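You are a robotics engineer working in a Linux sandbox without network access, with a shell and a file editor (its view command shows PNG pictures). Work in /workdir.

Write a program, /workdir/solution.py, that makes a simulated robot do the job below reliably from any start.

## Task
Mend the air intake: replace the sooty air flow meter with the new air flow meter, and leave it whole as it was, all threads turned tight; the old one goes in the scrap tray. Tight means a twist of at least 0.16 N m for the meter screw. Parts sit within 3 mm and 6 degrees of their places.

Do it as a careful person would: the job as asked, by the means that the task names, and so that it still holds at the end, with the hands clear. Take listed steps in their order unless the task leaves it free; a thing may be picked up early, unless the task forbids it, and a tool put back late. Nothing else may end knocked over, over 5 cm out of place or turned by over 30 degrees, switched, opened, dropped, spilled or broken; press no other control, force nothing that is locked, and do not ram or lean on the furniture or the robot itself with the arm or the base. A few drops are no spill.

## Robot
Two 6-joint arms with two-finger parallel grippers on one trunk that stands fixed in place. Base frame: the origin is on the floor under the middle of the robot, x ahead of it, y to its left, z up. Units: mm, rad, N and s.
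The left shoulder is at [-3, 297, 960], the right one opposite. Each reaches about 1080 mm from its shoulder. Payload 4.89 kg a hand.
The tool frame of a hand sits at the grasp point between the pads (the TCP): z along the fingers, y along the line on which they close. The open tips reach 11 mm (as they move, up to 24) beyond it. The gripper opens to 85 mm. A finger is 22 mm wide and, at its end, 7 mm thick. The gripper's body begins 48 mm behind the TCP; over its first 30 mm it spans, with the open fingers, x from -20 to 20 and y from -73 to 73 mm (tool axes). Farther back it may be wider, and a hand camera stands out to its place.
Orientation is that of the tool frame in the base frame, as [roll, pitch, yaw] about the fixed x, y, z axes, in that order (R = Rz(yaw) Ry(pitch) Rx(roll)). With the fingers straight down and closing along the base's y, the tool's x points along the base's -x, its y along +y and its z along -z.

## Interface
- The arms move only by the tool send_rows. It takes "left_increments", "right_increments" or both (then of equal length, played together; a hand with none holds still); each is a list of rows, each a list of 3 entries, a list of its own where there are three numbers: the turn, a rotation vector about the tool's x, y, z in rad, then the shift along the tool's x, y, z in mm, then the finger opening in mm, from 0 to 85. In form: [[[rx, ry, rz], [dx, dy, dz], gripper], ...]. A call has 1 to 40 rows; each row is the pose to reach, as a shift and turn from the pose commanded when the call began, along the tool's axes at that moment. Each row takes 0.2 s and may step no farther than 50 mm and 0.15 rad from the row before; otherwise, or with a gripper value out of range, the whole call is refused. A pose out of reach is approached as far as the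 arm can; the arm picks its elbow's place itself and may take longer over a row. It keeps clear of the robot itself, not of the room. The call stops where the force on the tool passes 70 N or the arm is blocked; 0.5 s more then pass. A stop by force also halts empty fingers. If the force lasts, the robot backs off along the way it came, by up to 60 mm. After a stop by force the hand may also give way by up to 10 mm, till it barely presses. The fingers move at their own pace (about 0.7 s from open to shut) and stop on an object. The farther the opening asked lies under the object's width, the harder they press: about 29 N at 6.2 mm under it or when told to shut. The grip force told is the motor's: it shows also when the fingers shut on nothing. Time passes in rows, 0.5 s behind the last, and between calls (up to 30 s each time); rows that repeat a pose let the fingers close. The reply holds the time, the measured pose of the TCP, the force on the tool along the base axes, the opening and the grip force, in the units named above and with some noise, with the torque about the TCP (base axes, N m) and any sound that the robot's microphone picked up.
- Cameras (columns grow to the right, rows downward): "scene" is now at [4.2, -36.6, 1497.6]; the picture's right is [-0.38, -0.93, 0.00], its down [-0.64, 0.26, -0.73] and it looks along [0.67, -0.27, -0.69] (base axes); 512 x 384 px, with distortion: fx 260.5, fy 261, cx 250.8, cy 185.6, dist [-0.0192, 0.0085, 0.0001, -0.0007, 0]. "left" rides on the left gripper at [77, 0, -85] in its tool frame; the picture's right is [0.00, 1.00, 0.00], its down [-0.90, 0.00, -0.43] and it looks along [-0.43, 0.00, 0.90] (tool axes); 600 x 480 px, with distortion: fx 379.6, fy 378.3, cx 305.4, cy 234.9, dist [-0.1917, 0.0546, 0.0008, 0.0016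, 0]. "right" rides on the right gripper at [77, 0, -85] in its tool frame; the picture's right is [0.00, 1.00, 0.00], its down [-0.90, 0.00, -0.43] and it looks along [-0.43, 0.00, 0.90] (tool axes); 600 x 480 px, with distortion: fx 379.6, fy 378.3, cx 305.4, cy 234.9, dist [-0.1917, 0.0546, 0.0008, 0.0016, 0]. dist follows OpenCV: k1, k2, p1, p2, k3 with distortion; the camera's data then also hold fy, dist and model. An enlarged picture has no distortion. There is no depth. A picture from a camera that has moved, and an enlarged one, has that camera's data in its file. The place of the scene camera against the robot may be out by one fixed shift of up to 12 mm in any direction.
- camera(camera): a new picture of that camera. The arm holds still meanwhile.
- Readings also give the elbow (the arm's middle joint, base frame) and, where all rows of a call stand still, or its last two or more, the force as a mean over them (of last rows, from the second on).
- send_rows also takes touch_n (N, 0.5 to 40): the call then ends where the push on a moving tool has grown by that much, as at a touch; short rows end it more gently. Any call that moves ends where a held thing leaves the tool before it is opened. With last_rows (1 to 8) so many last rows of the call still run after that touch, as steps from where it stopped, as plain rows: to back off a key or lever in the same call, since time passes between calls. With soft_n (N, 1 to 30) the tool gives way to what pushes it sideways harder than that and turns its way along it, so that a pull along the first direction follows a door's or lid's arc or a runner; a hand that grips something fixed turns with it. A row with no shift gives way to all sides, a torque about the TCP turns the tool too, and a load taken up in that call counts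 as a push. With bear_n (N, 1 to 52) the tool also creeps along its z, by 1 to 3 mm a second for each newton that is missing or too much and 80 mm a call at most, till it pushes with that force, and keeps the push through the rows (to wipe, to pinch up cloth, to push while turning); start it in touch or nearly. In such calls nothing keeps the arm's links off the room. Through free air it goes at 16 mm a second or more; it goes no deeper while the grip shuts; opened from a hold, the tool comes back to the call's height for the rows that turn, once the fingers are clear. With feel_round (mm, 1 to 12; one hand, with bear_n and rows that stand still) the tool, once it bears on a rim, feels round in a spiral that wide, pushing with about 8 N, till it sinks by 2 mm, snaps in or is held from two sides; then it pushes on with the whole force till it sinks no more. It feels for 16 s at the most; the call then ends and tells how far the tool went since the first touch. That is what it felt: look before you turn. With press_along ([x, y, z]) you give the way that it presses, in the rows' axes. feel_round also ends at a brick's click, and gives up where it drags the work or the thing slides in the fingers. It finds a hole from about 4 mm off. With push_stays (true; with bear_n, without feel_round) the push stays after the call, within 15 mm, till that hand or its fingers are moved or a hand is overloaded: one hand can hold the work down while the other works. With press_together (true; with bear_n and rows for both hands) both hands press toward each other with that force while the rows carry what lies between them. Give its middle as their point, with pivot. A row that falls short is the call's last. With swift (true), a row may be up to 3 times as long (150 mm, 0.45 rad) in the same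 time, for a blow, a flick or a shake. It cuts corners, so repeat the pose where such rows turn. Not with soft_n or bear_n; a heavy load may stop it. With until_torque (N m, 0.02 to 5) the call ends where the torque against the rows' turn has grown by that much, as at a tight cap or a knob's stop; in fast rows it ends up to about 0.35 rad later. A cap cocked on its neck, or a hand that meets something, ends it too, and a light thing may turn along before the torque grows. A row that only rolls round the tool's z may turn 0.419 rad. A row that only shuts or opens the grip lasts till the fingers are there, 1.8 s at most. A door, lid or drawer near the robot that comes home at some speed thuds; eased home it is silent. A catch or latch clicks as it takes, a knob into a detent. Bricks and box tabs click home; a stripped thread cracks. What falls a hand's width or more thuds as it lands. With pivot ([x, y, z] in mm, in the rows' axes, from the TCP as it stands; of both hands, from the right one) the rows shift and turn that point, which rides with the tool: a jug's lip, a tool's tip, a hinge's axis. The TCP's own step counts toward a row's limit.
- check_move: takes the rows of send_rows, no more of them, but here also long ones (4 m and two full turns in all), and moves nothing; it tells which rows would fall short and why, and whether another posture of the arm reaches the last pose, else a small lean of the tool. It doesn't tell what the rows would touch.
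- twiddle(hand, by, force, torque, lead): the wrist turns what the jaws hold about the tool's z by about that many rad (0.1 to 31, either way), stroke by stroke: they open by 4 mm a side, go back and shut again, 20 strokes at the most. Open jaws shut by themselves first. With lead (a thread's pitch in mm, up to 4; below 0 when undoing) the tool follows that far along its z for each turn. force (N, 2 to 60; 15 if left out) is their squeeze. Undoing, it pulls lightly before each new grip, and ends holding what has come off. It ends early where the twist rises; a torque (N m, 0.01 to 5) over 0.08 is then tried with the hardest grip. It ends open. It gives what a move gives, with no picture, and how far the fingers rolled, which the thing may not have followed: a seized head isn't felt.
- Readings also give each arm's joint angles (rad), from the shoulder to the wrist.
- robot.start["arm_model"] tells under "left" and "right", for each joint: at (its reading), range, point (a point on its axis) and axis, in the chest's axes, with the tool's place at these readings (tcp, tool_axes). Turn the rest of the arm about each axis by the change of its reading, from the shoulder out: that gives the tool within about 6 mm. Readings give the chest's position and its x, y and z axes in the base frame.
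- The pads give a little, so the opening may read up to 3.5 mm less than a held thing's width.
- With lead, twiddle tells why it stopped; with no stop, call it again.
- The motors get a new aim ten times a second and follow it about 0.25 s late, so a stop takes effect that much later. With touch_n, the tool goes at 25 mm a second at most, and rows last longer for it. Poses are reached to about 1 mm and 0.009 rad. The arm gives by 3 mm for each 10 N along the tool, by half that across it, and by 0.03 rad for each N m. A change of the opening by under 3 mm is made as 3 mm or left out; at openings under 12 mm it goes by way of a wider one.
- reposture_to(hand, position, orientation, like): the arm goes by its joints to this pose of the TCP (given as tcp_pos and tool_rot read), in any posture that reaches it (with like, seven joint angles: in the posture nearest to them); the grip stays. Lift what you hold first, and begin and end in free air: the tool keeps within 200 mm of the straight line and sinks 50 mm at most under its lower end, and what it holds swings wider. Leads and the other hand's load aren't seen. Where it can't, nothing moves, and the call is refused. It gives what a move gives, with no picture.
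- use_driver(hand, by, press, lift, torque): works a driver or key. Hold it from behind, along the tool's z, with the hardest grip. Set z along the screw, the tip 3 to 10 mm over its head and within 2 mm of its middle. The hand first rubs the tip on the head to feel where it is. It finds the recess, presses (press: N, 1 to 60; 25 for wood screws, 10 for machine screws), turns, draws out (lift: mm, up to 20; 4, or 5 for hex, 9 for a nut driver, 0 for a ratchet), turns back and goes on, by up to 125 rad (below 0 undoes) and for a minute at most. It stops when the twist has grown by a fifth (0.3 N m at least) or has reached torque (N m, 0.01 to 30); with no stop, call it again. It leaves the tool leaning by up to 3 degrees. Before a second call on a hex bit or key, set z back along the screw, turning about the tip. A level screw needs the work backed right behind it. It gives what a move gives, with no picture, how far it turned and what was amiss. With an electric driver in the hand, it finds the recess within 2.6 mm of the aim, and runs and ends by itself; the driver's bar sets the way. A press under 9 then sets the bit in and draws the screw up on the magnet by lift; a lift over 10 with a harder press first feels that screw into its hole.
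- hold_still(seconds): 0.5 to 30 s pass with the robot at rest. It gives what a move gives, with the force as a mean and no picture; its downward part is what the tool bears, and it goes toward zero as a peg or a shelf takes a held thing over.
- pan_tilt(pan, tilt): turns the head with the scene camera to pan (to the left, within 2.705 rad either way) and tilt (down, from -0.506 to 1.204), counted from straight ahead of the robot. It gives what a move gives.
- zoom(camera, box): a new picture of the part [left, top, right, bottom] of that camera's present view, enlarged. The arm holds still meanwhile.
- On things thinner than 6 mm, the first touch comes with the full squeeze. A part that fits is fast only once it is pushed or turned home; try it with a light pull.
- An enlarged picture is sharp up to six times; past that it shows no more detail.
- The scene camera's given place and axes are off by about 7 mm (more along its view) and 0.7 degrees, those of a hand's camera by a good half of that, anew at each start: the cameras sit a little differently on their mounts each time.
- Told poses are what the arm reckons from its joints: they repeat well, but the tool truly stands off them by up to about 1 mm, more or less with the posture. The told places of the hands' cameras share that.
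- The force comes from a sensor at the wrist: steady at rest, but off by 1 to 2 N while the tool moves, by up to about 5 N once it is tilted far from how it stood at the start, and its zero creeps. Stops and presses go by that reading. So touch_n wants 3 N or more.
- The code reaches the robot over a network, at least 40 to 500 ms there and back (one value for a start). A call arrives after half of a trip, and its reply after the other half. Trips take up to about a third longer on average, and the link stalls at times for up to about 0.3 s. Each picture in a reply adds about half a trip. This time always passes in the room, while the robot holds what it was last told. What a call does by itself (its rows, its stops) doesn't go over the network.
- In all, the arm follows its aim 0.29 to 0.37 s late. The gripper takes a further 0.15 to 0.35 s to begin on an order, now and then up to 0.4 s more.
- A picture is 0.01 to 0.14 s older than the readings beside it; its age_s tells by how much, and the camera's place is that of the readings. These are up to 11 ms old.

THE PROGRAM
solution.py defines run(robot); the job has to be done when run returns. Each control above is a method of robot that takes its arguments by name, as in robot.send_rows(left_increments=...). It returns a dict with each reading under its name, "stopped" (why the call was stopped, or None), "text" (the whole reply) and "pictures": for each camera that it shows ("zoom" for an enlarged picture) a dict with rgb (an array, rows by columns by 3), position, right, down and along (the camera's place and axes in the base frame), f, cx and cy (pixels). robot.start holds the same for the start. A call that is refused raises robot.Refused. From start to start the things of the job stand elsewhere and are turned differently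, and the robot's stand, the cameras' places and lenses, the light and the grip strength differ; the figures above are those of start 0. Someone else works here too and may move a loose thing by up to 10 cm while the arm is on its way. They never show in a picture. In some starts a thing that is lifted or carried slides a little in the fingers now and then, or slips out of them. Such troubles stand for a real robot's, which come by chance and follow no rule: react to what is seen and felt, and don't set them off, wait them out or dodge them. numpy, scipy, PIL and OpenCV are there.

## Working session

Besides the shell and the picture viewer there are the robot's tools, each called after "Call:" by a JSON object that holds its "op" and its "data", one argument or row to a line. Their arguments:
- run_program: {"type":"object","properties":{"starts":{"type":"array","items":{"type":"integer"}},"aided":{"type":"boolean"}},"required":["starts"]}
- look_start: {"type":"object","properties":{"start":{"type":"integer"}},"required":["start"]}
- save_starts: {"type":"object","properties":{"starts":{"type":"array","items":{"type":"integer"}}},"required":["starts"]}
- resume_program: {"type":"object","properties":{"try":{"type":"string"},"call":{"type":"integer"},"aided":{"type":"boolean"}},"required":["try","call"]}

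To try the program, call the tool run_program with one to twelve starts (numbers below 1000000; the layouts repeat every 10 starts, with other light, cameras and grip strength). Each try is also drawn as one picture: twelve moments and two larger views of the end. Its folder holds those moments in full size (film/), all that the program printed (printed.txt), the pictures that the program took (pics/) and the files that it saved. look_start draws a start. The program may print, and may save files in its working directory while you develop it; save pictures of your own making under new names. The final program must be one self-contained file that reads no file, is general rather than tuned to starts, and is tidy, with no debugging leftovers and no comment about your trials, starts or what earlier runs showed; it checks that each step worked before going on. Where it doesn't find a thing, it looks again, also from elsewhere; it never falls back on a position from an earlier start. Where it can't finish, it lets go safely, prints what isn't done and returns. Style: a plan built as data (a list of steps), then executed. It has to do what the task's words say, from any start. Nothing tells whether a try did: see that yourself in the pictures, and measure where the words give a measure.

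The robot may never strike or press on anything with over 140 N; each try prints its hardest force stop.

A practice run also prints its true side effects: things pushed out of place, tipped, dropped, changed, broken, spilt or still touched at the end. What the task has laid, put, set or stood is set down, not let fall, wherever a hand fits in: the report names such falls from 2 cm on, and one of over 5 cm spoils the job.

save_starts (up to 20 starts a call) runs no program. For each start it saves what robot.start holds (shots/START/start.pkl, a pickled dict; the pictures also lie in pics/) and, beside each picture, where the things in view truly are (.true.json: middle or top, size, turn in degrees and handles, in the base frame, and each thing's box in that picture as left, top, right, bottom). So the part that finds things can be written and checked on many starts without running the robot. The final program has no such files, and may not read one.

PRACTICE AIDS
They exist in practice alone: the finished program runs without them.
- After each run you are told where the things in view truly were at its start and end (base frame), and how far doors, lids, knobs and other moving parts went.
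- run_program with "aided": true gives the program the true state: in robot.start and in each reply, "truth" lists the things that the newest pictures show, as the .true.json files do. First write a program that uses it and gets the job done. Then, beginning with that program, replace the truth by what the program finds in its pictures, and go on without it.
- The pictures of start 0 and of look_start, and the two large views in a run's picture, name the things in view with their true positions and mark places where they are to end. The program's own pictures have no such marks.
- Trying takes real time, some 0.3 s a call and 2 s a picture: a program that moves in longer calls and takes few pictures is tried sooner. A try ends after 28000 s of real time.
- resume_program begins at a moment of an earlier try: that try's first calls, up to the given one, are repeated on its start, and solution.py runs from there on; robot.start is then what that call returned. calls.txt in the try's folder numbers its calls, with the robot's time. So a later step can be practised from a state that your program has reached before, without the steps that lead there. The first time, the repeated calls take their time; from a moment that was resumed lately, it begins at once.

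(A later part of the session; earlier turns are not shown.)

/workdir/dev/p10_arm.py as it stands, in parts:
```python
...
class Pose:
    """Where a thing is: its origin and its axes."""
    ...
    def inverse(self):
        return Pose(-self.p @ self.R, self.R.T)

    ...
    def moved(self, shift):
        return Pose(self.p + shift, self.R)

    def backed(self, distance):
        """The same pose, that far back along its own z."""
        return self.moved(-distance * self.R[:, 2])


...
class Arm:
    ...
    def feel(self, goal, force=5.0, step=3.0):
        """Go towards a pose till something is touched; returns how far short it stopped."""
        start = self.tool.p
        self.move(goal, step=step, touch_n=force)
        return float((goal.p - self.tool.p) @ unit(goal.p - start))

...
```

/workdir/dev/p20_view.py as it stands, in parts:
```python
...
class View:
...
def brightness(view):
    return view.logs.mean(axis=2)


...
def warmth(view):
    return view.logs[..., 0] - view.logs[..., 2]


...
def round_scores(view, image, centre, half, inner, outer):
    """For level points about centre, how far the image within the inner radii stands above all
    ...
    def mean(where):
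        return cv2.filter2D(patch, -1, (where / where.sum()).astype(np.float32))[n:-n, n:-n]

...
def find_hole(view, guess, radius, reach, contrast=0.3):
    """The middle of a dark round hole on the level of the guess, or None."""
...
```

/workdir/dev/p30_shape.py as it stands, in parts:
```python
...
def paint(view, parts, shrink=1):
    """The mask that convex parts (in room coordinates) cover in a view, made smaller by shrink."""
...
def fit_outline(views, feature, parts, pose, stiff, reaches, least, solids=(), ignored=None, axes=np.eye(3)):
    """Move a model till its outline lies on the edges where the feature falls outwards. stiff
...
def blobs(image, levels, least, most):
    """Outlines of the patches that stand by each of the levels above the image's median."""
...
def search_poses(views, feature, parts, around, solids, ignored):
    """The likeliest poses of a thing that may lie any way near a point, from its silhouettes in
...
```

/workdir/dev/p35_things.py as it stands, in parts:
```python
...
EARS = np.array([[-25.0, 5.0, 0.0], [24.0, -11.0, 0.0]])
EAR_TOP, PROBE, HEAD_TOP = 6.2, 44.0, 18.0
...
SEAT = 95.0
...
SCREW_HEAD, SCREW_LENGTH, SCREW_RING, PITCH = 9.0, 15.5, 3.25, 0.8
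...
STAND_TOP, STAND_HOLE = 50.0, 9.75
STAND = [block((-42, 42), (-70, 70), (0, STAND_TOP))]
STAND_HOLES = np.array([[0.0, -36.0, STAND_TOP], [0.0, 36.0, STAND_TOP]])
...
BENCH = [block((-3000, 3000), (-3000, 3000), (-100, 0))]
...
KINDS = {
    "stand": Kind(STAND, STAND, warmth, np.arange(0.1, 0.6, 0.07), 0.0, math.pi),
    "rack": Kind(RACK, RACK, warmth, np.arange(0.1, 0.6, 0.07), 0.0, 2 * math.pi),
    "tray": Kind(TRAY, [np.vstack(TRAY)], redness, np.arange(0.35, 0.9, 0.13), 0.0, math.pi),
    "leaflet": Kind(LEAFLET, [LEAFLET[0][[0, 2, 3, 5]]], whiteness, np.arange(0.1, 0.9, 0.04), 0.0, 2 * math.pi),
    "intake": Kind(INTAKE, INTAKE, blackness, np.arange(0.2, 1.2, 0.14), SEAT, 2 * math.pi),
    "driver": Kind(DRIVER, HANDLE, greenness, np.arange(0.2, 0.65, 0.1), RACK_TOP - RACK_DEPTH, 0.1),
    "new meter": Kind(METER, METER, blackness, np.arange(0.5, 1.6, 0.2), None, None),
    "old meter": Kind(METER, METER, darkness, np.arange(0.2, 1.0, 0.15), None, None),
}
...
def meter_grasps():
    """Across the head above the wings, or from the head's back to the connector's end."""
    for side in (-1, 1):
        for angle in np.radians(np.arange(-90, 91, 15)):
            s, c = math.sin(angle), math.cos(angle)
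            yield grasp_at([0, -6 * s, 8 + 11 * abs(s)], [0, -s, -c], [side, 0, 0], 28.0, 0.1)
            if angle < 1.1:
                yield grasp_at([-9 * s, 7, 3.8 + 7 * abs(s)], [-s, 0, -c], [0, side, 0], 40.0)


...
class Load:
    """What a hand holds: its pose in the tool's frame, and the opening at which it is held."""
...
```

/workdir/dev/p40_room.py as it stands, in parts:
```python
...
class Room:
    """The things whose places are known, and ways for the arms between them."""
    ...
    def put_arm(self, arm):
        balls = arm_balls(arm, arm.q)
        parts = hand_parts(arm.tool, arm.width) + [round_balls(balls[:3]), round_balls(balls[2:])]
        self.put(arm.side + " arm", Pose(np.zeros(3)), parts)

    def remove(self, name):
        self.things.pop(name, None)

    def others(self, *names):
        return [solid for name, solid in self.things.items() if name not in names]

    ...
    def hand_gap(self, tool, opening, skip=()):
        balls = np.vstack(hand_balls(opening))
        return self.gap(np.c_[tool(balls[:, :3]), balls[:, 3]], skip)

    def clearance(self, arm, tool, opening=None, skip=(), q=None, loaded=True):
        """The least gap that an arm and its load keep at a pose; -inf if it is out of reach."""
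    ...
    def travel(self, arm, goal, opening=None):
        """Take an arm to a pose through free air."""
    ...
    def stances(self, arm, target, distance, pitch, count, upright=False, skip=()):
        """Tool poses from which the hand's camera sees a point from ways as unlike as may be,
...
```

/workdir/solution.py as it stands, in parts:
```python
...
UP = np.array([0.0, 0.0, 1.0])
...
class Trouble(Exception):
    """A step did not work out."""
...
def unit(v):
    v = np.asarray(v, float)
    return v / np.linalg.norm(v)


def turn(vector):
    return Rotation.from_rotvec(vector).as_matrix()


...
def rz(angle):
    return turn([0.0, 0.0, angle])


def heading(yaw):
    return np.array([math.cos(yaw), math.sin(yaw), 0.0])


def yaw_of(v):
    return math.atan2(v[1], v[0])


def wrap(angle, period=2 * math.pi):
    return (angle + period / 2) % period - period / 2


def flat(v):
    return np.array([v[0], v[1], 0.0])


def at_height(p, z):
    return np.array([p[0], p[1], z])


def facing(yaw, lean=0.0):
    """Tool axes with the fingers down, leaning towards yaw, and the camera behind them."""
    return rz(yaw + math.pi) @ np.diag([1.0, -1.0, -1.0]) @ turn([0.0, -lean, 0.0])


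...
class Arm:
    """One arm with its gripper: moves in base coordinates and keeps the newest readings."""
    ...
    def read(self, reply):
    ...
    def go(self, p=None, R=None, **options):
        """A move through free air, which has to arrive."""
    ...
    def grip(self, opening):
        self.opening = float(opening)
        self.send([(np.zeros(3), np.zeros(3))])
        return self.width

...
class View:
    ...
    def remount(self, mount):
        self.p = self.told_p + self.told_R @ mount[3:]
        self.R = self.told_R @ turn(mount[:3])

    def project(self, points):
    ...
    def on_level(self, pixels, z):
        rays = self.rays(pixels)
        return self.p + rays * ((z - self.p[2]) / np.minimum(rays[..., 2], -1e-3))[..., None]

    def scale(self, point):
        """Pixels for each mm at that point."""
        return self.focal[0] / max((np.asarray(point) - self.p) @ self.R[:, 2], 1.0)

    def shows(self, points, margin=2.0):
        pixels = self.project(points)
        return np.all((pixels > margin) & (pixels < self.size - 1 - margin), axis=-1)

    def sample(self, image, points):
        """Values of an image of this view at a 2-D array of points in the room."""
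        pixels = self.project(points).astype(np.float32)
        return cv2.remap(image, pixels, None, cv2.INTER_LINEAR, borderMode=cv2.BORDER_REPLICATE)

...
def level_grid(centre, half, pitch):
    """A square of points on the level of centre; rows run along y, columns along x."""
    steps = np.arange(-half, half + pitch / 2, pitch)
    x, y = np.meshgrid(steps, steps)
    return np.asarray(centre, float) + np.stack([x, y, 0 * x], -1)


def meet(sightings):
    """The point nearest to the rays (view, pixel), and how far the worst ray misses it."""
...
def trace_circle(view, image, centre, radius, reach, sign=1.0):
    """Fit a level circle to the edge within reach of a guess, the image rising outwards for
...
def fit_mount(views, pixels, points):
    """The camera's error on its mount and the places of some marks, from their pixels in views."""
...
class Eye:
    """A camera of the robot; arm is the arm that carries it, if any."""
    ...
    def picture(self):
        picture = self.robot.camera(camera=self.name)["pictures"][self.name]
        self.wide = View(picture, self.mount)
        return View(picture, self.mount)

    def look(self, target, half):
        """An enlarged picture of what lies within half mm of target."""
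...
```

```bash
cd /workdir/dev; python3 - <<'E'
s=open('p35_things.py').read()
s=s.replace("if angle < 1.1:","if angle < 1.4:").replace("3.8 + 7 * abs(s)","3.8 + 11 * abs(s)")
open('p35_things.py','w').write(s)
E
cat > p50_sight.py <<'E'


# ---------------------------------------------------------------- finding things

def find_screw(view, guess, reach):
    """The middle of the bright ring on a screw's head, on the level of the guess, or None."""
    image = np.exp(brightness(view) - 5.0)
    grid, scores = round_scores(view, image, guess, reach, (2.9, 3.65), (4.8, 6.0))
    best = np.unravel_index(scores.argmax(), scores.shape)
    if scores[best] < 0.15:
        return None
    centre, radius, share = trace_circle(view, image, grid[best], SCREW_RING, 0.7, ridge=True)
    return centre if share > 0.6 and abs(radius - SCREW_RING) < 0.25 else None


class Sight:
    """Finds things with the head's and the right hand's cameras and notes them in the room."""

    def __init__(self, robot, room, arm):
        self.robot, self.room, self.arm = robot, room, arm
        self.head, self.eye = Eye(robot, "scene"), Eye(robot, "right", arm)
        self.gaze = np.array(robot.start["head pan, tilt"], float)
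        self.glance = (0.0, 0.0)
        self.overview = None

    @property
    def level(self):
        return self.room["bench"].p[2]

    def park(self, arm):
        """Take an arm out of the way, before its shoulder."""
        shoulder = arm.chain.points[1]
        shift = [330.0, -130.0, 100.0] if arm.side == "left" else [400.0, -120.0, 120.0]
        self.room.travel(arm, Pose(at_height(arm.base, shoulder[2]) + shift, facing(yaw_of(shift))))

    def overviews(self):
        """Pictures of the bench from the head, which looks about for as long as more are wanted."""
        self.park(self.arm)
        for glance in ((0.0, 0.0), (0.5, 0.1), (-0.4, 0.1), (0.0, -0.25)):
            if glance != self.glance:
                self.glance = glance
                self.robot.pan_tilt(pan=float(self.gaze[0] + glance[0]), tilt=float(min(self.gaze[1] + glance[1], 1.2)))
            wide = self.head.picture()
            yield self.head.look(wide.p + 1000.0 * wide.R[:, 2], 520.0)

    def look_round(self, target, half, distance, pitch, count, upright=False, skip=()):
        """Enlarged pictures of a place from several sides."""
        views = []
        for tool in self.room.stances(self.arm, target, distance, math.radians(pitch), count, upright, skip):
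            self.room.travel(self.arm, tool)
            views.append(self.eye.look(target, half))
        if len(views) < min(count, 2):
            raise Trouble(f"the hand's camera gets no view of {np.round(target)}")
        return views

    def ignored(self, view, name):
        """Where in a view other dark things and the hand's own fingers are."""
        dark = [solid for other, solid in self.room.things.items()
                if other != name and other in ("intake", "new meter", "old meter", "driver", "left arm")]
        parts = view.hand + ([] if name == "driver" else [part for solid in dark for part in solid.parts])
        size = 2 * round(1.5 * view.focal[0] / 250.0) + 1
        return cv2.dilate(paint(view, parts), np.ones((size, size), np.uint8))

    def blocks(self, name):
        """What a thing can neither enter nor be seen through."""
        names = ("bench", "stand", "rack", "tray", "left arm") if name != "driver" else ("bench", "intake", "left arm")
        return [self.room.things[other] for other in names if other in self.room and other != name]

    # ---- things that stand on the bench

    def spot(self, view, name, near=None, within=900.0, sized=False):
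        """A rough pose of a standing thing from one picture, or None."""
        kind, shade = KINDS[name], brightness(view)

        def fits(pose):
            if np.linalg.norm(flat(pose.p - (self.arm.base if near is None else near))) > within:
                return False
            if name != "stand":
                return name != "rack" or np.linalg.norm(pose.p - self.room["stand"].p) > 60.0
            wood, holes = (view.sample(shade, pose(points)[None]) for points in (STAND_HOLES * [1, 0, 1], STAND_HOLES))
            return (wood - holes).max() > 0.4

        level = None if sized else self.level + kind.height
        return spot(view, kind.feature(view), kind.levels, kind.seen, level, kind.period, fits,
                    convex=name not in ("intake", "rack"), least=0.7 if name in ("stand", "leaflet") else 0.55)

    def map_bench(self, view):
        """Note all that a picture from the head shows."""
        for name in ("intake", "leaflet", "tray", "driver", "rack"):
            near = self.room["driver"].p if name == "rack" and "driver" in self.room else self.room["stand"].p
            pose = self.spot(view, name, near, 60.0 if name == "rack" else 900.0)
            if pose:
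                self.room.put(name, pose)

    def survey(self):
        """Find the meter stand, whose size tells the bench's height, and the things round it."""
        for view in self.overviews():
            stand = self.spot(view, "stand", within=1200.0, sized=True)
            if stand:
                stand = fit_outline([view], warmth, STAND, stand, [0, 0, 0.1, 40, 40, 40], [6, 4, 3], 0.03)[0]
                self.room.put("bench", Pose(stand.p), BENCH)
                self.room.put("stand", stand)
                self.overview = view
                return self.map_bench(view)
        raise Trouble("the meter stand is not to be seen")

    def calibrate(self):
        """Learn how the hand's camera sits on its mount, and the bench's height, from the stand's holes."""
        target = self.room["stand"]([0, 0, STAND_TOP])
        for tool in self.room.stances(self.arm, target, 330.0, math.radians(20), 2):
            self.room.travel(self.arm, tool)
            view = self.eye.picture()
            stand = self.spot(view, "stand", target, 250.0, sized=True)
            if stand:
                break
        else:
            self.survey()
            raise Trouble("the meter stand is not where it was")
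        stand = fit_outline([view], warmth, STAND, stand, [0, 0, 0.1, 20, 20, 20], [4, 3, 2], 0.03)[0]
        self.room.put("bench", Pose(stand.p), BENCH)
        self.room.put("stand", stand)
        marks, sightings = stand(STAND_HOLES), []
        for distance, pitch, count in ((225.0, 42, 2), (185.0, 14, 4)):
            for view in self.look_round(marks.mean(axis=0), 68.0, distance, pitch, count, upright=pitch < 20):
                holes = [find_hole(view, mark, STAND_HOLE, 18.0) for mark in marks]
                sightings += [(view, k, view.project(hole)) for k, hole in enumerate(holes) if hole is not None]
        if len(sightings) < 6:
            raise Trouble("the stand's holes are not to be seen")
        mount, marks, misses = fit_mount(sightings, marks, np.linalg.norm(STAND_HOLES[1] - STAND_HOLES[0]))
        if misses.max() > 0.8:
            raise Trouble("the views of the stand do not agree")
        self.eye.mount = mount
        stand = Pose(marks.mean(axis=0) - STAND_TOP * UP, rz(yaw_of(marks[1] - marks[0]) - math.pi / 2))
        self.room.put("bench", Pose(stand.p), BENCH)
        self.room.put("stand", stand)
        seen = self.spot(self.overview, "stand", stand.p, 40.0)
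        if seen:
            self.head.mount[3:] += self.overview.told_R.T @ (stand.p - seen.p)
            self.overview.remount(self.head.mount)
        self.map_bench(self.overview)

    def rough_places(self, name):
        """Where a standing thing may be: where it last was, then where the head sees it."""
        if name in self.room:
            yield self.room[name]
        for view in self.overviews():
            pose = self.spot(view, name, self.room["stand"].p)
            if pose:
                self.room.put(name, pose)
                yield pose

    def find_standing(self, name):
        """Find the stand, the rack or the tray from close by."""
        kind = KINDS[name]
        top = np.vstack(kind.parts)[:, 2].max()
        for rough in self.rough_places(name):
            for tool in self.room.stances(self.arm, rough([0, 0, top]), 270.0, math.radians(20), 2, skip=(name,)):
                self.room.travel(self.arm, tool)
                view = self.eye.look(rough([0, 0, top / 2]), 135.0)
                pose = self.spot(view, name, rough.p, 200.0)
                if not pose:
                    view = self.eye.picture()
                    pose = self.spot(view, name, rough.p, 200.0)
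                if pose:
                    pose, share = fit_outline([view], kind.feature, kind.seen, pose, [0, 0, 0.1, 5, 5, 0], [4, 2, 1.5], 0.03,
                                              ignored=[self.ignored(view, name)])
                    if share > 0.3:
                        self.room.put(name, pose)
                        return pose
        raise Trouble(f"the {name} is not to be seen")

    def find_holes(self, guesses, radius, reach, skip=()):
        """The middles of some level holes from two views; None for those that are not seen."""
        guesses = np.array(guesses)
        middle = guesses.mean(axis=0)
        half = np.linalg.norm(guesses - middle, axis=1).max() + 1.5 * radius + reach
        views = self.look_round(middle, half, 185.0, 14, 2, upright=True, skip=skip)
        seen = [[hole for hole in (find_hole(view, guess, radius, reach) for view in views) if hole is not None]
                for guess in guesses]
        return [np.mean(holes, axis=0) if len(holes) == 2 else None for holes in seen]

    # ---- screws and the seat

    def see_screws(self, meter, reach=3.0):
        """The heads of the screws in a meter's ears (None for an empty ear), and the views used."""
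        views = self.look_round(meter([0, -3, 12]), 39.0 + reach, 175.0, 12, 2, upright=True, skip=("new meter", "old meter"))
        heads = []
        for ear in EARS:
            found = [(view, find_screw(view, meter(ear + 12.5 * UP), reach)) for view in views]
            rays = [(view, view.project(point)) for view, point in found if point is not None]
            head, miss = meet(rays) if len(rays) == 2 else (None, math.inf)
            heads.append(head if miss < 0.8 else None)
        return heads, views

    def find_seat(self):
        """The pose of the old meter in the intake, from its two screws and its brown connector."""
        for rough in self.rough_places("intake"):
            self.room.put("old meter", rough)
            heads, views = self.see_screws(rough, 20.0)
            if any(head is None for head in heads):
                continue
            if abs(np.linalg.norm(heads[1] - heads[0]) - np.linalg.norm(EARS[1] - EARS[0])) > 1.2:
                continue
            seats = []
            for a, b in (heads, heads[::-1]):
                axes = rz(yaw_of(b - a) - yaw_of(EARS[1] - EARS[0]))
                seat = Pose(at_height((a + b) / 2 - axes @ EARS.mean(axis=0), self.level + SEAT), axes)
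                connector = seat(level_grid([0, 21, 13.6], 4.0, 1.0))
                seats.append((sum(view.sample(warmth(view), connector).mean() for view in views), seat))
            seat = max(seats, key=lambda s: s[0])[1]
            self.room.put("intake", seat)
            self.room.put("old meter", seat)
            return seat
        raise Trouble("the old meter's screws are not to be seen")

    # ---- things that may lie any way

    def fit(self, views, name, pose, stiff=(0.3, 0.3, 0.3, 8, 8, 8), reaches=(5, 4, 3, 2, 1.5, 1), axes=np.eye(3)):
        feature, least = (greenness, 0.05) if name == "driver" else (darkness, 0.08)
        return fit_outline(views, feature, KINDS[name].seen, pose, stiff, reaches, least, self.blocks(name),
                           [self.ignored(view, name) for view in views], axes)

    def variants(self, name, pose):
        """A pose and those that look much like it."""
        if name == "driver":
            ends = (Pose(np.zeros(3)), Pose([0, 0, 188.0], turn([math.pi, 0, 0])))
            return [pose @ end @ Pose(np.zeros(3), rz(a)) for end in ends for a in np.radians([0, 20, 40])]
        return [pose @ Pose(np.zeros(3), rz(a)) for a in np.radians([0, 180])]

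    def blobs_like(self, view, name):
        """Places at which a view shows a patch of about the colour and size of a thing."""
        kind, places = KINDS[name], []
        image = kind.feature(view)
        known = self.ignored(view, name) | paint(view, self.room.things["leaflet"].parts if "leaflet" in self.room else [])
        for contour in blobs(np.where(known > 0, np.median(image), image), kind.levels, 12, image.size / 6):
            place = view.on_level(contour[:, 0].mean(axis=0), self.level + 25.0)
            area = cv2.contourArea(contour) / view.scale(place) ** 2
            if 420.0 < area < 3600.0 and np.linalg.norm(flat(place - self.room["stand"].p)) < 700.0 \
                    and np.linalg.norm(flat(place - self.arm.base)) < 1150.0:
                places.append((abs(math.log(area / 1500.0)) + np.linalg.norm(place - self.room["stand"].p) / 250.0, place))
        return [place for _, place in sorted(places, key=lambda p: p[0])]

    def loose_places(self, name):
        """Where a loose thing may be: where it last was, then wherever a camera sees its like."""
        middle = np.vstack(KINDS[name].seen).mean(axis=0)
        last = self.room[name](middle) if name in self.room else None
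        if last is not None:
            yield last
        for centre in ([] if last is None else [at_height(last, self.level)]) + [self.room["stand"].p]:
            for tool in self.room.stances(self.arm, centre + 60.0 * UP, 330.0, math.radians(12), 2, skip=(name,)):
                self.room.travel(self.arm, tool)
                yield from self.blobs_like(self.eye.picture(), name)[:2]
        for view in self.overviews():
            yield from self.blobs_like(view, name)[:3]

    def find_loose(self, name):
        """Find a meter or the driver, however it lies."""
        kind, tried = KINDS[name], []
        middle = np.vstack(kind.seen).mean(axis=0)
        for place in self.loose_places(name):
            if sum(np.linalg.norm(place - other) < 25.0 for other in tried) > 1:
                continue
            tried.append(place)
            try:
                views = self.look_round(place, 68.0, 235.0, 50 if name == "driver" else 27, 3, skip=(name, "bench"))
            except Trouble:
                continue
            guesses = search_poses(views, kind.feature, kind.seen, place, self.blocks(name),
                                   [self.ignored(view, name) for view in views])
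            fits = [self.fit(views, name, pose) for guess in guesses[:1 if name == "driver" else 3]
                    for pose in self.variants(name, guess)]
            pose, share = max(fits + [(None, 0.0)], key=lambda fit: fit[1])
            if share > 0.5 and np.linalg.norm(pose(middle) - place) < 45.0:
                if name == "driver" and name in self.room:
                    turned = yaw_of(pose.R.T @ self.room[name].R[:, 0])
                    pose = pose @ Pose(np.zeros(3), rz(turned - wrap(turned, math.pi / 3)))
                self.room.put(name, pose)
                return pose
        raise Trouble(f"the {name} is not to be found")

    def still_there(self, name):
        """Whether a picture from where the hand is shows the thing at its noted pose."""
        pose = self.room[name]
        middle = np.vstack(KINDS[name].seen).mean(axis=0)
        view = self.eye.look(pose(middle), 50.0)
        seen, share = self.fit([view], name, pose, (0.02, 0.02, 0.02, 2, 2, 0.5), (3, 2, 1))
        return share > 0.35 and np.linalg.norm(seen(middle) - pose(middle)) < 2.5
E
cat > p60_job.py <<'E'


# ---------------------------------------------------------------- the job

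def lean_of(tool):
    return math.acos(min(1.0, -tool.R[2, 2]))


class Job:
    """The steps of the job. Each looks at how things stand, so it can be begun again after a trouble."""

    def __init__(self, robot):
        self.room = Room()
        self.left, self.right = Arm(robot, "left"), Arm(robot, "right")
        self.sight = Sight(robot, self.room, self.right)

    # ---- taking and letting go

    def fits_hand(self, tool, opening, name, least=2.0):
        """The least gap on the way in along the fingers, and out upwards; None if it is too small."""
        poses = [tool, tool.backed(20.0), tool.backed(55.0), tool.moved(25.0 * UP), tool.moved(65.0 * UP)]
        gap = self.room.hand_gap(tool, opening - 12.0, (name,))
        for pose in poses:
            if gap > least:
                gap = min(gap, self.room.clearance(self.right, pose, opening, (name,), loaded=False))
        return gap if gap > least else None

    def pick_options(self, name, grasps, steepest=1.0):
        """The grasps that the right hand can take on a thing as it lies, with their costs, best first."""
        options = []
        for grasp in grasps:
            tool = self.room[name] @ grasp.tool
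            gap = self.fits_hand(tool, grasp.width + 14.0, name) if lean_of(tool) < steepest else None
            if gap is not None:
                options.append((grasp.cost + lean_of(tool) ** 2 + 1.5 / gap, grasp))
        return sorted(options, key=lambda option: option[0])

    def best_place(self, name, in_hand, width, targets, steepest=1.3):
        """Of some poses for a held thing, the one that the hand reaches best, with its cost."""
        best = (math.inf, None)
        tools = [(target, target @ in_hand.inverse()) for target in targets]
        for cost, target, tool in sorted(((lean_of(tool) ** 2 + self.awkward(tool), target, tool) for target, tool in tools
                                          if lean_of(tool) < steepest), key=lambda t: t[0]):
            if cost + 0.15 > best[0]:
                break
            gap = self.fits_hand(tool, width + 14.0, name)
            if gap is not None and cost + 1.5 / gap < best[0]:
                best = (cost + 1.5 / gap, target)
        return best

    def awkward(self, tool):
        """A small cost for fingers that do not lean outwards, and for a far reach."""
        wrist = flat(tool.backed(240.0).p - self.right.base)
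        return max(0.0, np.linalg.norm(wrist) - 600.0) / 2000.0 + 0.02 * (tool.R[:, 0] @ unit(wrist))

    def take(self, name, grasp, check=True):
        """Close the right hand on a thing."""
        arm, tool = self.right, self.room[name] @ grasp.tool
        self.room.travel(arm, tool.backed(55.0), grasp.width + 14.0)
        if check and not self.sight.still_there(name):
            raise Trouble(f"the {name} is no longer where it was")
        if arm.feel(tool, 6.0, 5.0) > 2.0:
            raise Trouble(f"the fingers met something on the way to the {name}")
        miss = (tool.inverse() @ arm.tool).p
        width = arm.grip(0.0)
        if not grasp.width - 4.0 < width < grasp.width + 4.0:
            arm.grip(grasp.width + 14.0)
            raise Trouble(f"the fingers closed to {width} mm, not on the {name}")
        arm.load = Load(name, KINDS[name].parts, grasp.tool.inverse().moved(-miss * [1, 0, 1]), width)
        self.room.remove(name)

    def lift(self, height, force=15.0):
        if self.right.feel(self.right.aim.moved(height * UP), force, 5.0) > 3.0:
            raise Trouble(f"the {self.right.load.name} does not come free")

    def tool_for(self, pose):
        """The tool pose that brings the right hand's load to a pose."""
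        return pose @ self.right.load.in_hand.inverse()

    def let_go(self, back=55.0):
        arm = self.right
        load, arm.load = arm.load, None
        self.room.put(load.name, arm.tool @ load.in_hand, load.parts)
        arm.grip(load.width + 14.0)
        arm.go(arm.aim.backed(back), step=12.0)

    def free_spots(self, radius, near):
        """Bare places on the bench, the nearest to a point first."""
        view, level = self.sight.overview, self.sight.level
        places = level_grid(at_height(self.room["stand"].p, level), 450.0, 25.0).reshape(-1, 3)
        rings = places[:, None] + np.array([r * heading(a) for r in (radius / 2, radius) for a in np.arange(12) * math.pi / 6])
        tint, bare = view.sample(warmth(view), rings), np.ones(len(places), bool)
        for solid in self.room.others("bench", "left arm"):
            bare &= solid.distance(places + 10.0 * UP) > radius
        close = bare & (np.linalg.norm(places - self.room["stand"].p, axis=1) < 260.0)
        bare &= view.shows(rings).all(axis=1) & (np.abs(tint - np.median(tint[close])).max(axis=1) < 0.09)
        return sorted(places[bare], key=lambda place: np.linalg.norm(flat(place - near)))

    def recover(self):
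        """After a trouble: get the right hand out of any narrow place."""
        arm = self.right
        if not arm.load and arm.opening < arm.width - 1.0:
            arm.grip(min(85.0, arm.width + 14.0))
        if self.room.clearance(arm, arm.tool, q=arm.q) < 15.0:
            arm.feel(arm.aim.moved(50.0 * UP) if arm.load else arm.aim.backed(45.0), 20.0, 5.0)

    # ---- the first look

    def survey(self):
        self.sight.park(self.left)
        self.sight.survey()
        self.room.put_arm(self.left)

    def calibrate(self):
        self.sight.calibrate()

    def find_seat(self):
        self.sight.find_seat()

    # ---- the new meter

    def stand_places(self):
        holes = self.room["stand"](STAND_HOLES)
        return [Pose(hole, rz(yaw)) for hole in holes for yaw in np.radians(np.arange(0, 360, 15))]

    def in_stand(self, meter):
        return meter.tilt < 0.08 and np.linalg.norm(self.room["stand"](STAND_HOLES) - meter.p, axis=1).min() < 3.5

    def choose_meter_grasp(self):
        """The grasp on the new meter that serves best to stand it in a hole, or else to move it."""
        options, best = self.pick_options("new meter", meter_grasps()), (math.inf, None)
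        if not options:
            raise Trouble("the hand cannot get at the new meter")
        for cost, grasp in options:
            if cost < best[0]:
                more, place = self.best_place("new meter", grasp.tool.inverse(), grasp.width, self.stand_places())
                if cost + more < best[0]:
                    best = (cost + more, grasp)
        return best[1] or options[0][1]

    def stand_new_meter(self):
        """Stand the new meter upright in a hole of the meter stand."""
        arm = self.right
        for _ in range(4):
            if not arm.load:
                lying = self.sight.find_loose("new meter")
                if self.in_stand(lying):
                    return
                self.take("new meter", self.choose_meter_grasp())
                self.lift(65.0)
                self.lay = lying
            self.sight.find_standing("stand")
            place = self.best_place("new meter", arm.load.in_hand, arm.load.width, self.stand_places())[1]
            if place is None:
                self.lay_handier(self.lay)
                continue
            self.room.travel(arm, self.tool_for(place.moved((PROBE + 14.0) * UP)))
            if arm.feel(self.tool_for(place.moved(-1.0 * UP)), 5.0, 3.0) > 5.0:
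                raise Trouble("the new meter does not go into the stand's hole")
            self.let_go()
        raise Trouble("the new meter does not stand in the stand")

    def lay_handier(self, lying):
        """Lay the held meter down as it lay, but in the open and with its head towards the robot."""
        arm = self.right
        for spot in self.free_spots(85.0, self.room["stand"].p + 200.0 * unit(arm.base - flat(self.room["stand"].p)))[:12]:
            best = yaw_of(arm.base - spot) - yaw_of(lying.R[:, 2])
            for swing in np.radians([0, 30, -30, 60, -60, 90, -90]):
                place = Pose(at_height(spot, lying.p[2]), rz(best + swing) @ lying.R)
                place = place.moved((self.sight.level - place(arm.load.points)[:, 2].min()) * UP)
                if self.fits_hand(self.tool_for(place), arm.load.width + 14.0, arm.load.name):
                    self.room.travel(arm, self.tool_for(place.moved(25.0 * UP)))
                    arm.feel(self.tool_for(place.moved(-2.0 * UP)), 4.0, 2.0)
                    return self.let_go()
        raise Trouble("there is no room to lay the meter down")
E
cat > p90_plan.py <<'E'


PLAN = [
    ("look over the bench", Job.survey),
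    ("calibrate the hand's camera", Job.calibrate),
    ("find the old meter in the intake", Job.find_seat),
    ("stand the new meter in the meter stand", Job.stand_new_meter),
]


def carry_out(job, title, step, *arguments):
    """Do one step, again after a trouble; returns whether it worked."""
    for _ in range(4):
        try:
            step(job, *arguments)
            return True
        except Trouble as trouble:
            print(f"{title}: {trouble}")
            if isinstance(trouble, Slipped):
                job.room.put(trouble.name, trouble.pose)
            job.recover()
    return False


def run(robot):
    job = Job(robot)
    for number, (title, *step) in enumerate(PLAN):
        if not carry_out(job, title, *step):
            print("Not done: " + "; ".join(entry[0] for entry in PLAN[number:]) + ".")
            return
    print("Done.")
E
cat > xdev.py <<'E'


# ======== dev hooks ========
import pickle, time, sys, os, traceback
np.set_printoptions(suppress=True, precision=2, linewidth=170)
Pose.__repr__ = lambda s: f"P({s.p} y{math.degrees(s.yaw):.1f} t{math.degrees(s.tilt):.1f})"
DEV = dict(calls=0, clock=0.0, truth={}, depth=0)
def say(*a): print(f"[{DEV['calls']:4d} {DEV['clock']:6.1f}]" + "  " * DEV['depth'], *a)
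def brief(x):
    if isinstance(x, (View, Arm, Job)): return type(x).__name__[0]
    if isinstance(x, Grasp): return f"G(w{x.width} z{x.tool.R[:,2]} y{x.tool.R[:,1]})"
    if isinstance(x, (list, tuple)): return "[" + ", ".join(brief(y) for y in x[:4]) + (f"..{len(x)}" if len(x) > 4 else "") + "]"
    if isinstance(x, (float, np.floating)): return f"{x:.2f}"
    return str(x).replace("\n", "")
class Spy:
    def __init__(s, robot): s.r = robot; s.start = robot.start; s.Refused = robot.Refused; s.note(robot.start)
    def note(s, r):
        DEV['clock'] = r.get('clock', DEV['clock']); DEV['reply'] = r
        tr = r.get('truth') or []
        for n in {t['name'] for t in tr}: DEV['truth'][n] = [t for t in tr if t['name'] == n]
    def __getattr__(s, name):
        if name.startswith('__'): raise AttributeError(name)
        f = getattr(s.r, name)
        def g(**k):
            DEV['calls'] += 1
            r = f(**k); s.note(r)
            if r.get('stopped'): say('   stop:', str(r['stopped'])[:160])
            for key in r:
                if 'sound' in key and r[key]: say('   sound:', r[key])
            return r
        return g
def trace(owner, name, after=None, args=True):
    f = getattr(owner, name) if isinstance(owner, type) else globals()[name]
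    def g(*a, **k):
        DEV['depth'] += 1; t0 = time.process_time()
        try: r = f(*a, **k)
        except Trouble as e:
            DEV['depth'] -= 1; say(name, 'RAISED', e); raise
        DEV['depth'] -= 1
        say(name, brief([x for x in a if not isinstance(x, (Job, Sight, Room, Arm))]) if args else '', '->', brief(r), after(*a) if after else '', f'cpu {time.process_time()-t0:.1f}' if time.process_time() - t0 > 1 else '')
        return r
    if isinstance(owner, type): setattr(owner, name, g)
    else: globals()[name] = g
def armstate(a): return f"{a.side[0]} p={a.tool.p} f={a.force} m={a.moment} w={a.width} q5={a.q[5]:.2f}"
def tr(name): return [(t.get('centre'), t.get('yaw'), t.get('tilt')) for t in DEV['truth'].get(name, [])]
for n in ('find_standing', 'find_holes', 'see_screws', 'find_seat', 'find_loose', 'still_there', 'inspect_load'):
    if hasattr(Sight, n): trace(Sight, n)
trace(Sight, 'calibrate', lambda s: f"mount {np.degrees(s.eye.mount[:3])} {s.eye.mount[3:]} " + str({k: v.pose for k, v in s.room.things.items()}))
trace(Sight, 'survey', lambda s: str({k: v.pose for k, v in s.room.things.items()}))
trace(Arm, 'feel', lambda a, *x: armstate(a)); trace(Arm, 'grip', lambda a, *x: armstate(a))
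for n in ('choose_meter_grasp', 'take', 'let_go', 'lay_handier', 'recover'): trace(Job, n)
_fit = Sight.fit
def fit_(s, views, name, *a, **k):
    r = _fit(s, views, name, *a, **k); DEV.setdefault('shares', []).append(round(float(r[1]), 2)); return r
Sight.fit = fit_
for n in ('find_loose', 'still_there'):
    def mk(f):
        def g(*a, **k):
            DEV['shares'] = []
            try: return f(*a, **k)
            finally: say('     shares', DEV['shares'])
        return g
    setattr(Sight, n, mk(getattr(Sight, n)))
def freeze(job):
    def enc(o):
        if isinstance(o, Spy): return ('SPY',)
        if isinstance(o, (Grasp, Kind)): return ('NT', type(o).__name__, [enc(x) for x in o])
        if type(o).__name__ in globals() and isinstance(globals()[type(o).__name__], type) and hasattr(o, '__dict__'):
            if id(o) in seen: return ('REF', id(o))
            seen.add(id(o)); return ('OBJ', type(o).__name__, id(o), {k: enc(v) for k, v in o.__dict__.items() if k != 'logs'})
        if isinstance(o, dict): return ('D', {k: enc(v) for k, v in o.items()})
        if isinstance(o, list): return ('L', [enc(v) for v in o])
        if isinstance(o, tuple): return ('T', [enc(v) for v in o])
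        return ('V', o)
    seen = set(); return enc(job)
def thaw(e, spy):
    refs = {}
    def dec(e):
        if e[0] == 'SPY': return spy
        if e[0] == 'NT': return globals()[e[1]](*[dec(x) for x in e[2]])
        if e[0] == 'REF': return refs[e[1]]
        if e[0] == 'OBJ':
            o = refs[e[2]] = object.__new__(globals()[e[1]])
            for k, v in e[3].items(): o.__dict__[k] = dec(v)
            return o
        if e[0] == 'D': return {k: dec(v) for k, v in e[1].items()}
        if e[0] == 'L': return [dec(v) for v in e[1]]
        if e[0] == 'T': return tuple(dec(v) for v in e[1])
        return e[1]
    return dec(e)
def run(robot):
    spy = Spy(robot); first = 0
    if RESUME:
        import base64, zlib
        first, DEV['calls'], e = pickle.loads(zlib.decompress(base64.b64decode(RESUME))); job = thaw(e, spy)
    else: job = Job(spy)
    for number, (title, *step) in enumerate(PLAN):
        if number < first: continue
        pickle.dump((number, DEV['calls'], freeze(job)), open(f'state{number}.pkl', 'wb'))
        if number == STOP: break
        say(f'==== {number} {title}')
        if not carry_out(job, title, *step):
            say('FAILED', title); break
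    else:
        pickle.dump((len(PLAN), DEV['calls'], freeze(job)), open(f'state{len(PLAN)}.pkl', 'wb'))
    if 'extra' in globals(): extra(job)
    say('end')
E
cat > build.py <<'E'
"""build.py final | dev [stop=N] [from=runs/xxx:N] [extra=file]"""
import sys, glob, base64, zlib, pickle
src=''.join(open(f).read() for f in sorted(glob.glob('/workdir/dev/p[0-9][0-9]_*.py')))
if sys.argv[1]=='dev':
    o=dict(a.split('=') for a in sys.argv[2:]); res=None
    if 'from' in o:
        d,n=o['from'].split(':'); b=open(f'/workdir/runs/{d}/state{n}.pkl','rb').read(); res=base64.b64encode(zlib.compress(b)).decode(); print('resume', d, 'at call',pickle.loads(b)[1])
    src+=open('/workdir/dev/xdev.py').read()+f"\nSTOP = {o.get('stop',99)}\n"+(open('/workdir/dev/'+o['extra']).read() if 'extra' in o else '')+f"\nRESUME = {res!r}\n"
compile(src,'solution.py','exec'); open('/workdir/solution.py','w').write(src); print(len(src.splitlines()),'lines')
E
python3 build.py dev; python3 -m pyflakes ../solution.py 2>&1 | head
```

```text
1628 lines
python3.13: No module named pyflakes
```

Call:
{"op": "run_program", "data": {
  "starts": [35],
  "aided": true
}}

```text
start 35: the program ran to its end; ended at 570 s after 267 calls; force stops 0; side effects: none; picture: runs/015_start35/film.png
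truly, at the start (base frame, mm): new air flow meter middle [517.0, -115.0, 757.0], turned -26.0 degrees; meter screw middle [799.0, -247.0, 837.0], turned -45.0 degrees; meter screw middle [822.0, -293.0, 837.0], turned -45.0 degrees; sooty air flow meter middle [816.0, -265.0, 822.0], turned -45.0 degrees; scrap tray top [902.0, -478.0, 744.0], turned -45.0 degrees; meter stand middle [626.0, -110.0, 765.0], turned -45.0 degrees
truly, at the end (base frame, mm): new air flow meter middle [648.0, -86.0, 777.0], turned 120.0 degrees; meter screw middle [799.0, -247.0, 837.0], turned -45.0 degrees; sooty air flow meter middle [816.0, -265.0, 822.0], turned -45.0 degrees; scrap tray top [902.0, -478.0, 744.0], turned -45.0 degrees; meter stand middle [626.0, -110.0, 765.0], turned -45.0 degrees
4.4  770.6] f=[0.2 0.6 1.3] m=[-0.14  0.12 -0.03] w=42.5 q5=2.12 
[  34   71.4]   grip [0.00] -> 28.00 r p=[ 496.4 -154.4  770.7] f=[-0.2  0.2  1.8] m=[-0.09  0.08 -0.02] w=28.0 q5=2.12 
[  34   71.4] take [new meter, G(w28.0 z[ 0.   -0.71 -0.71] y[1. 0. 0.])] -> None  
[  35   75.1] feel [P([ 496.59 -154.4   835.88] y69.3 t142.9), 15.00, 5.00] -> -0.22 r p=[ 497.2 -154.3  836.1] f=[0.  0.3 0.5] m=[-0.08  0.08 -0.04] w=28.0 q5=2.12 
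[  37   77.9] find_standing [stand] -> P([ 625.64 -108.81  739.88] y135.1 t0.0)  
[  39   87.3] feel [P([640.71 -89.28 821.36] y-150.0 t135.0), 5.00, 3.00] -> 1.14 r p=[641.  -89.3 822.5] f=[-0.1 -0.3  5.3] m=[0.02 0.19 0.  ] w=28.0 q5=-0.20 
[  40   89.0]   grip [42.00] -> 42.00 r p=[641.  -89.3 821.6] f=[-0.9 -0.3  2. ] m=[-0.03  0.14 -0.03] w=42.0 q5=-0.20 
[  41   90.9] let_go [] -> None  
[  98  206.3] find_loose RAISED the new meter is not to be found
[  98  206.3]      shares [0.0, 0.0, 0.0, 0.0, 0.0, 0.0, 0.06, 0.03, 0.07, 0.04, 0.06, 0.04, 0.14, 0.08, 0.08, 0.06, 0.03, 0.02, 0.07, 0.07, 0.1, 0.09, 0.08, 0.07, 0.06, 0.06, 0.03, 0.04, 0.1, 0.05, 0.15, 0.09, 0.17, 0.19, 0.14, 0.11]
stand the new meter in the meter stand: the new meter is not to be found
[  98  206.3] recover [] -> None  
[ 151  329.5] find_loose RAISED the new meter is not to be found
[ 151  329.5]      shares [0.0, 0.0, 0.0, 0.0, 0.0, 0.0, 0.08, 0.04, 0.07, 0.05, 0.11, 0.06, 0.03, 0.04, 0.02, 0.04, 0.06, 0.07, 0.1, 0.07, 0.07, 0.06, 0.07, 0.1, 0.02, 0.02, 0.04, 0.04, 0.03, 0.02]
stand the new meter in the meter stand: the new meter is not to be found
[ 151  329.5] recover [] -> None  
[ 214  462.4] find_loose RAISED the new meter is not to be found
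[ 214  462.4]      shares [0.07, 0.03, 0.08, 0.06, 0.05, 0.03, 0.0, 0.0, 0.0, 0.0, 0.0, 0.0, 0.0, 0.0, 0.0, 0.0, 0.0, 0.0, 0.0, 0.0, 0.0, 0.0, 0.0, 0.0, 0.07, 0.06, 0.04, 0.04, 0.09, 0.07, 0.07, 0.04, 0.09, 0.07, 0.08, 0.04, 0.08, 0.09, 0.05, 0.06, 0.08, 0.06]
stand the new meter in the meter stand: the new meter is not to be found
[ 214  462.4] recover [] -> None  
[ 267  569.8] find_loose RAISED the new meter is not to be found
[ 267  569.8]      shares [0.0, 0.0, 0.0, 0.0, 0.0, 0.0, 0.07, 0.03, 0.07, 0.04, 0.09, 0.02, 0.03, 0.05, 0.13, 0.04, 0.03, 0.03, 0.09, 0.04, 0.08, 0.07, 0.05, 0.05, 0.03, 0.01, 0.02, 0.04, 0.02, 0.02]
stand the new meter in the meter stand: the new meter is not to be found
[ 267  569.8] recover [] -> None  
[ 267  569.8] FAILED stand the new meter in the meter stand
[ 267  569.8] end
```

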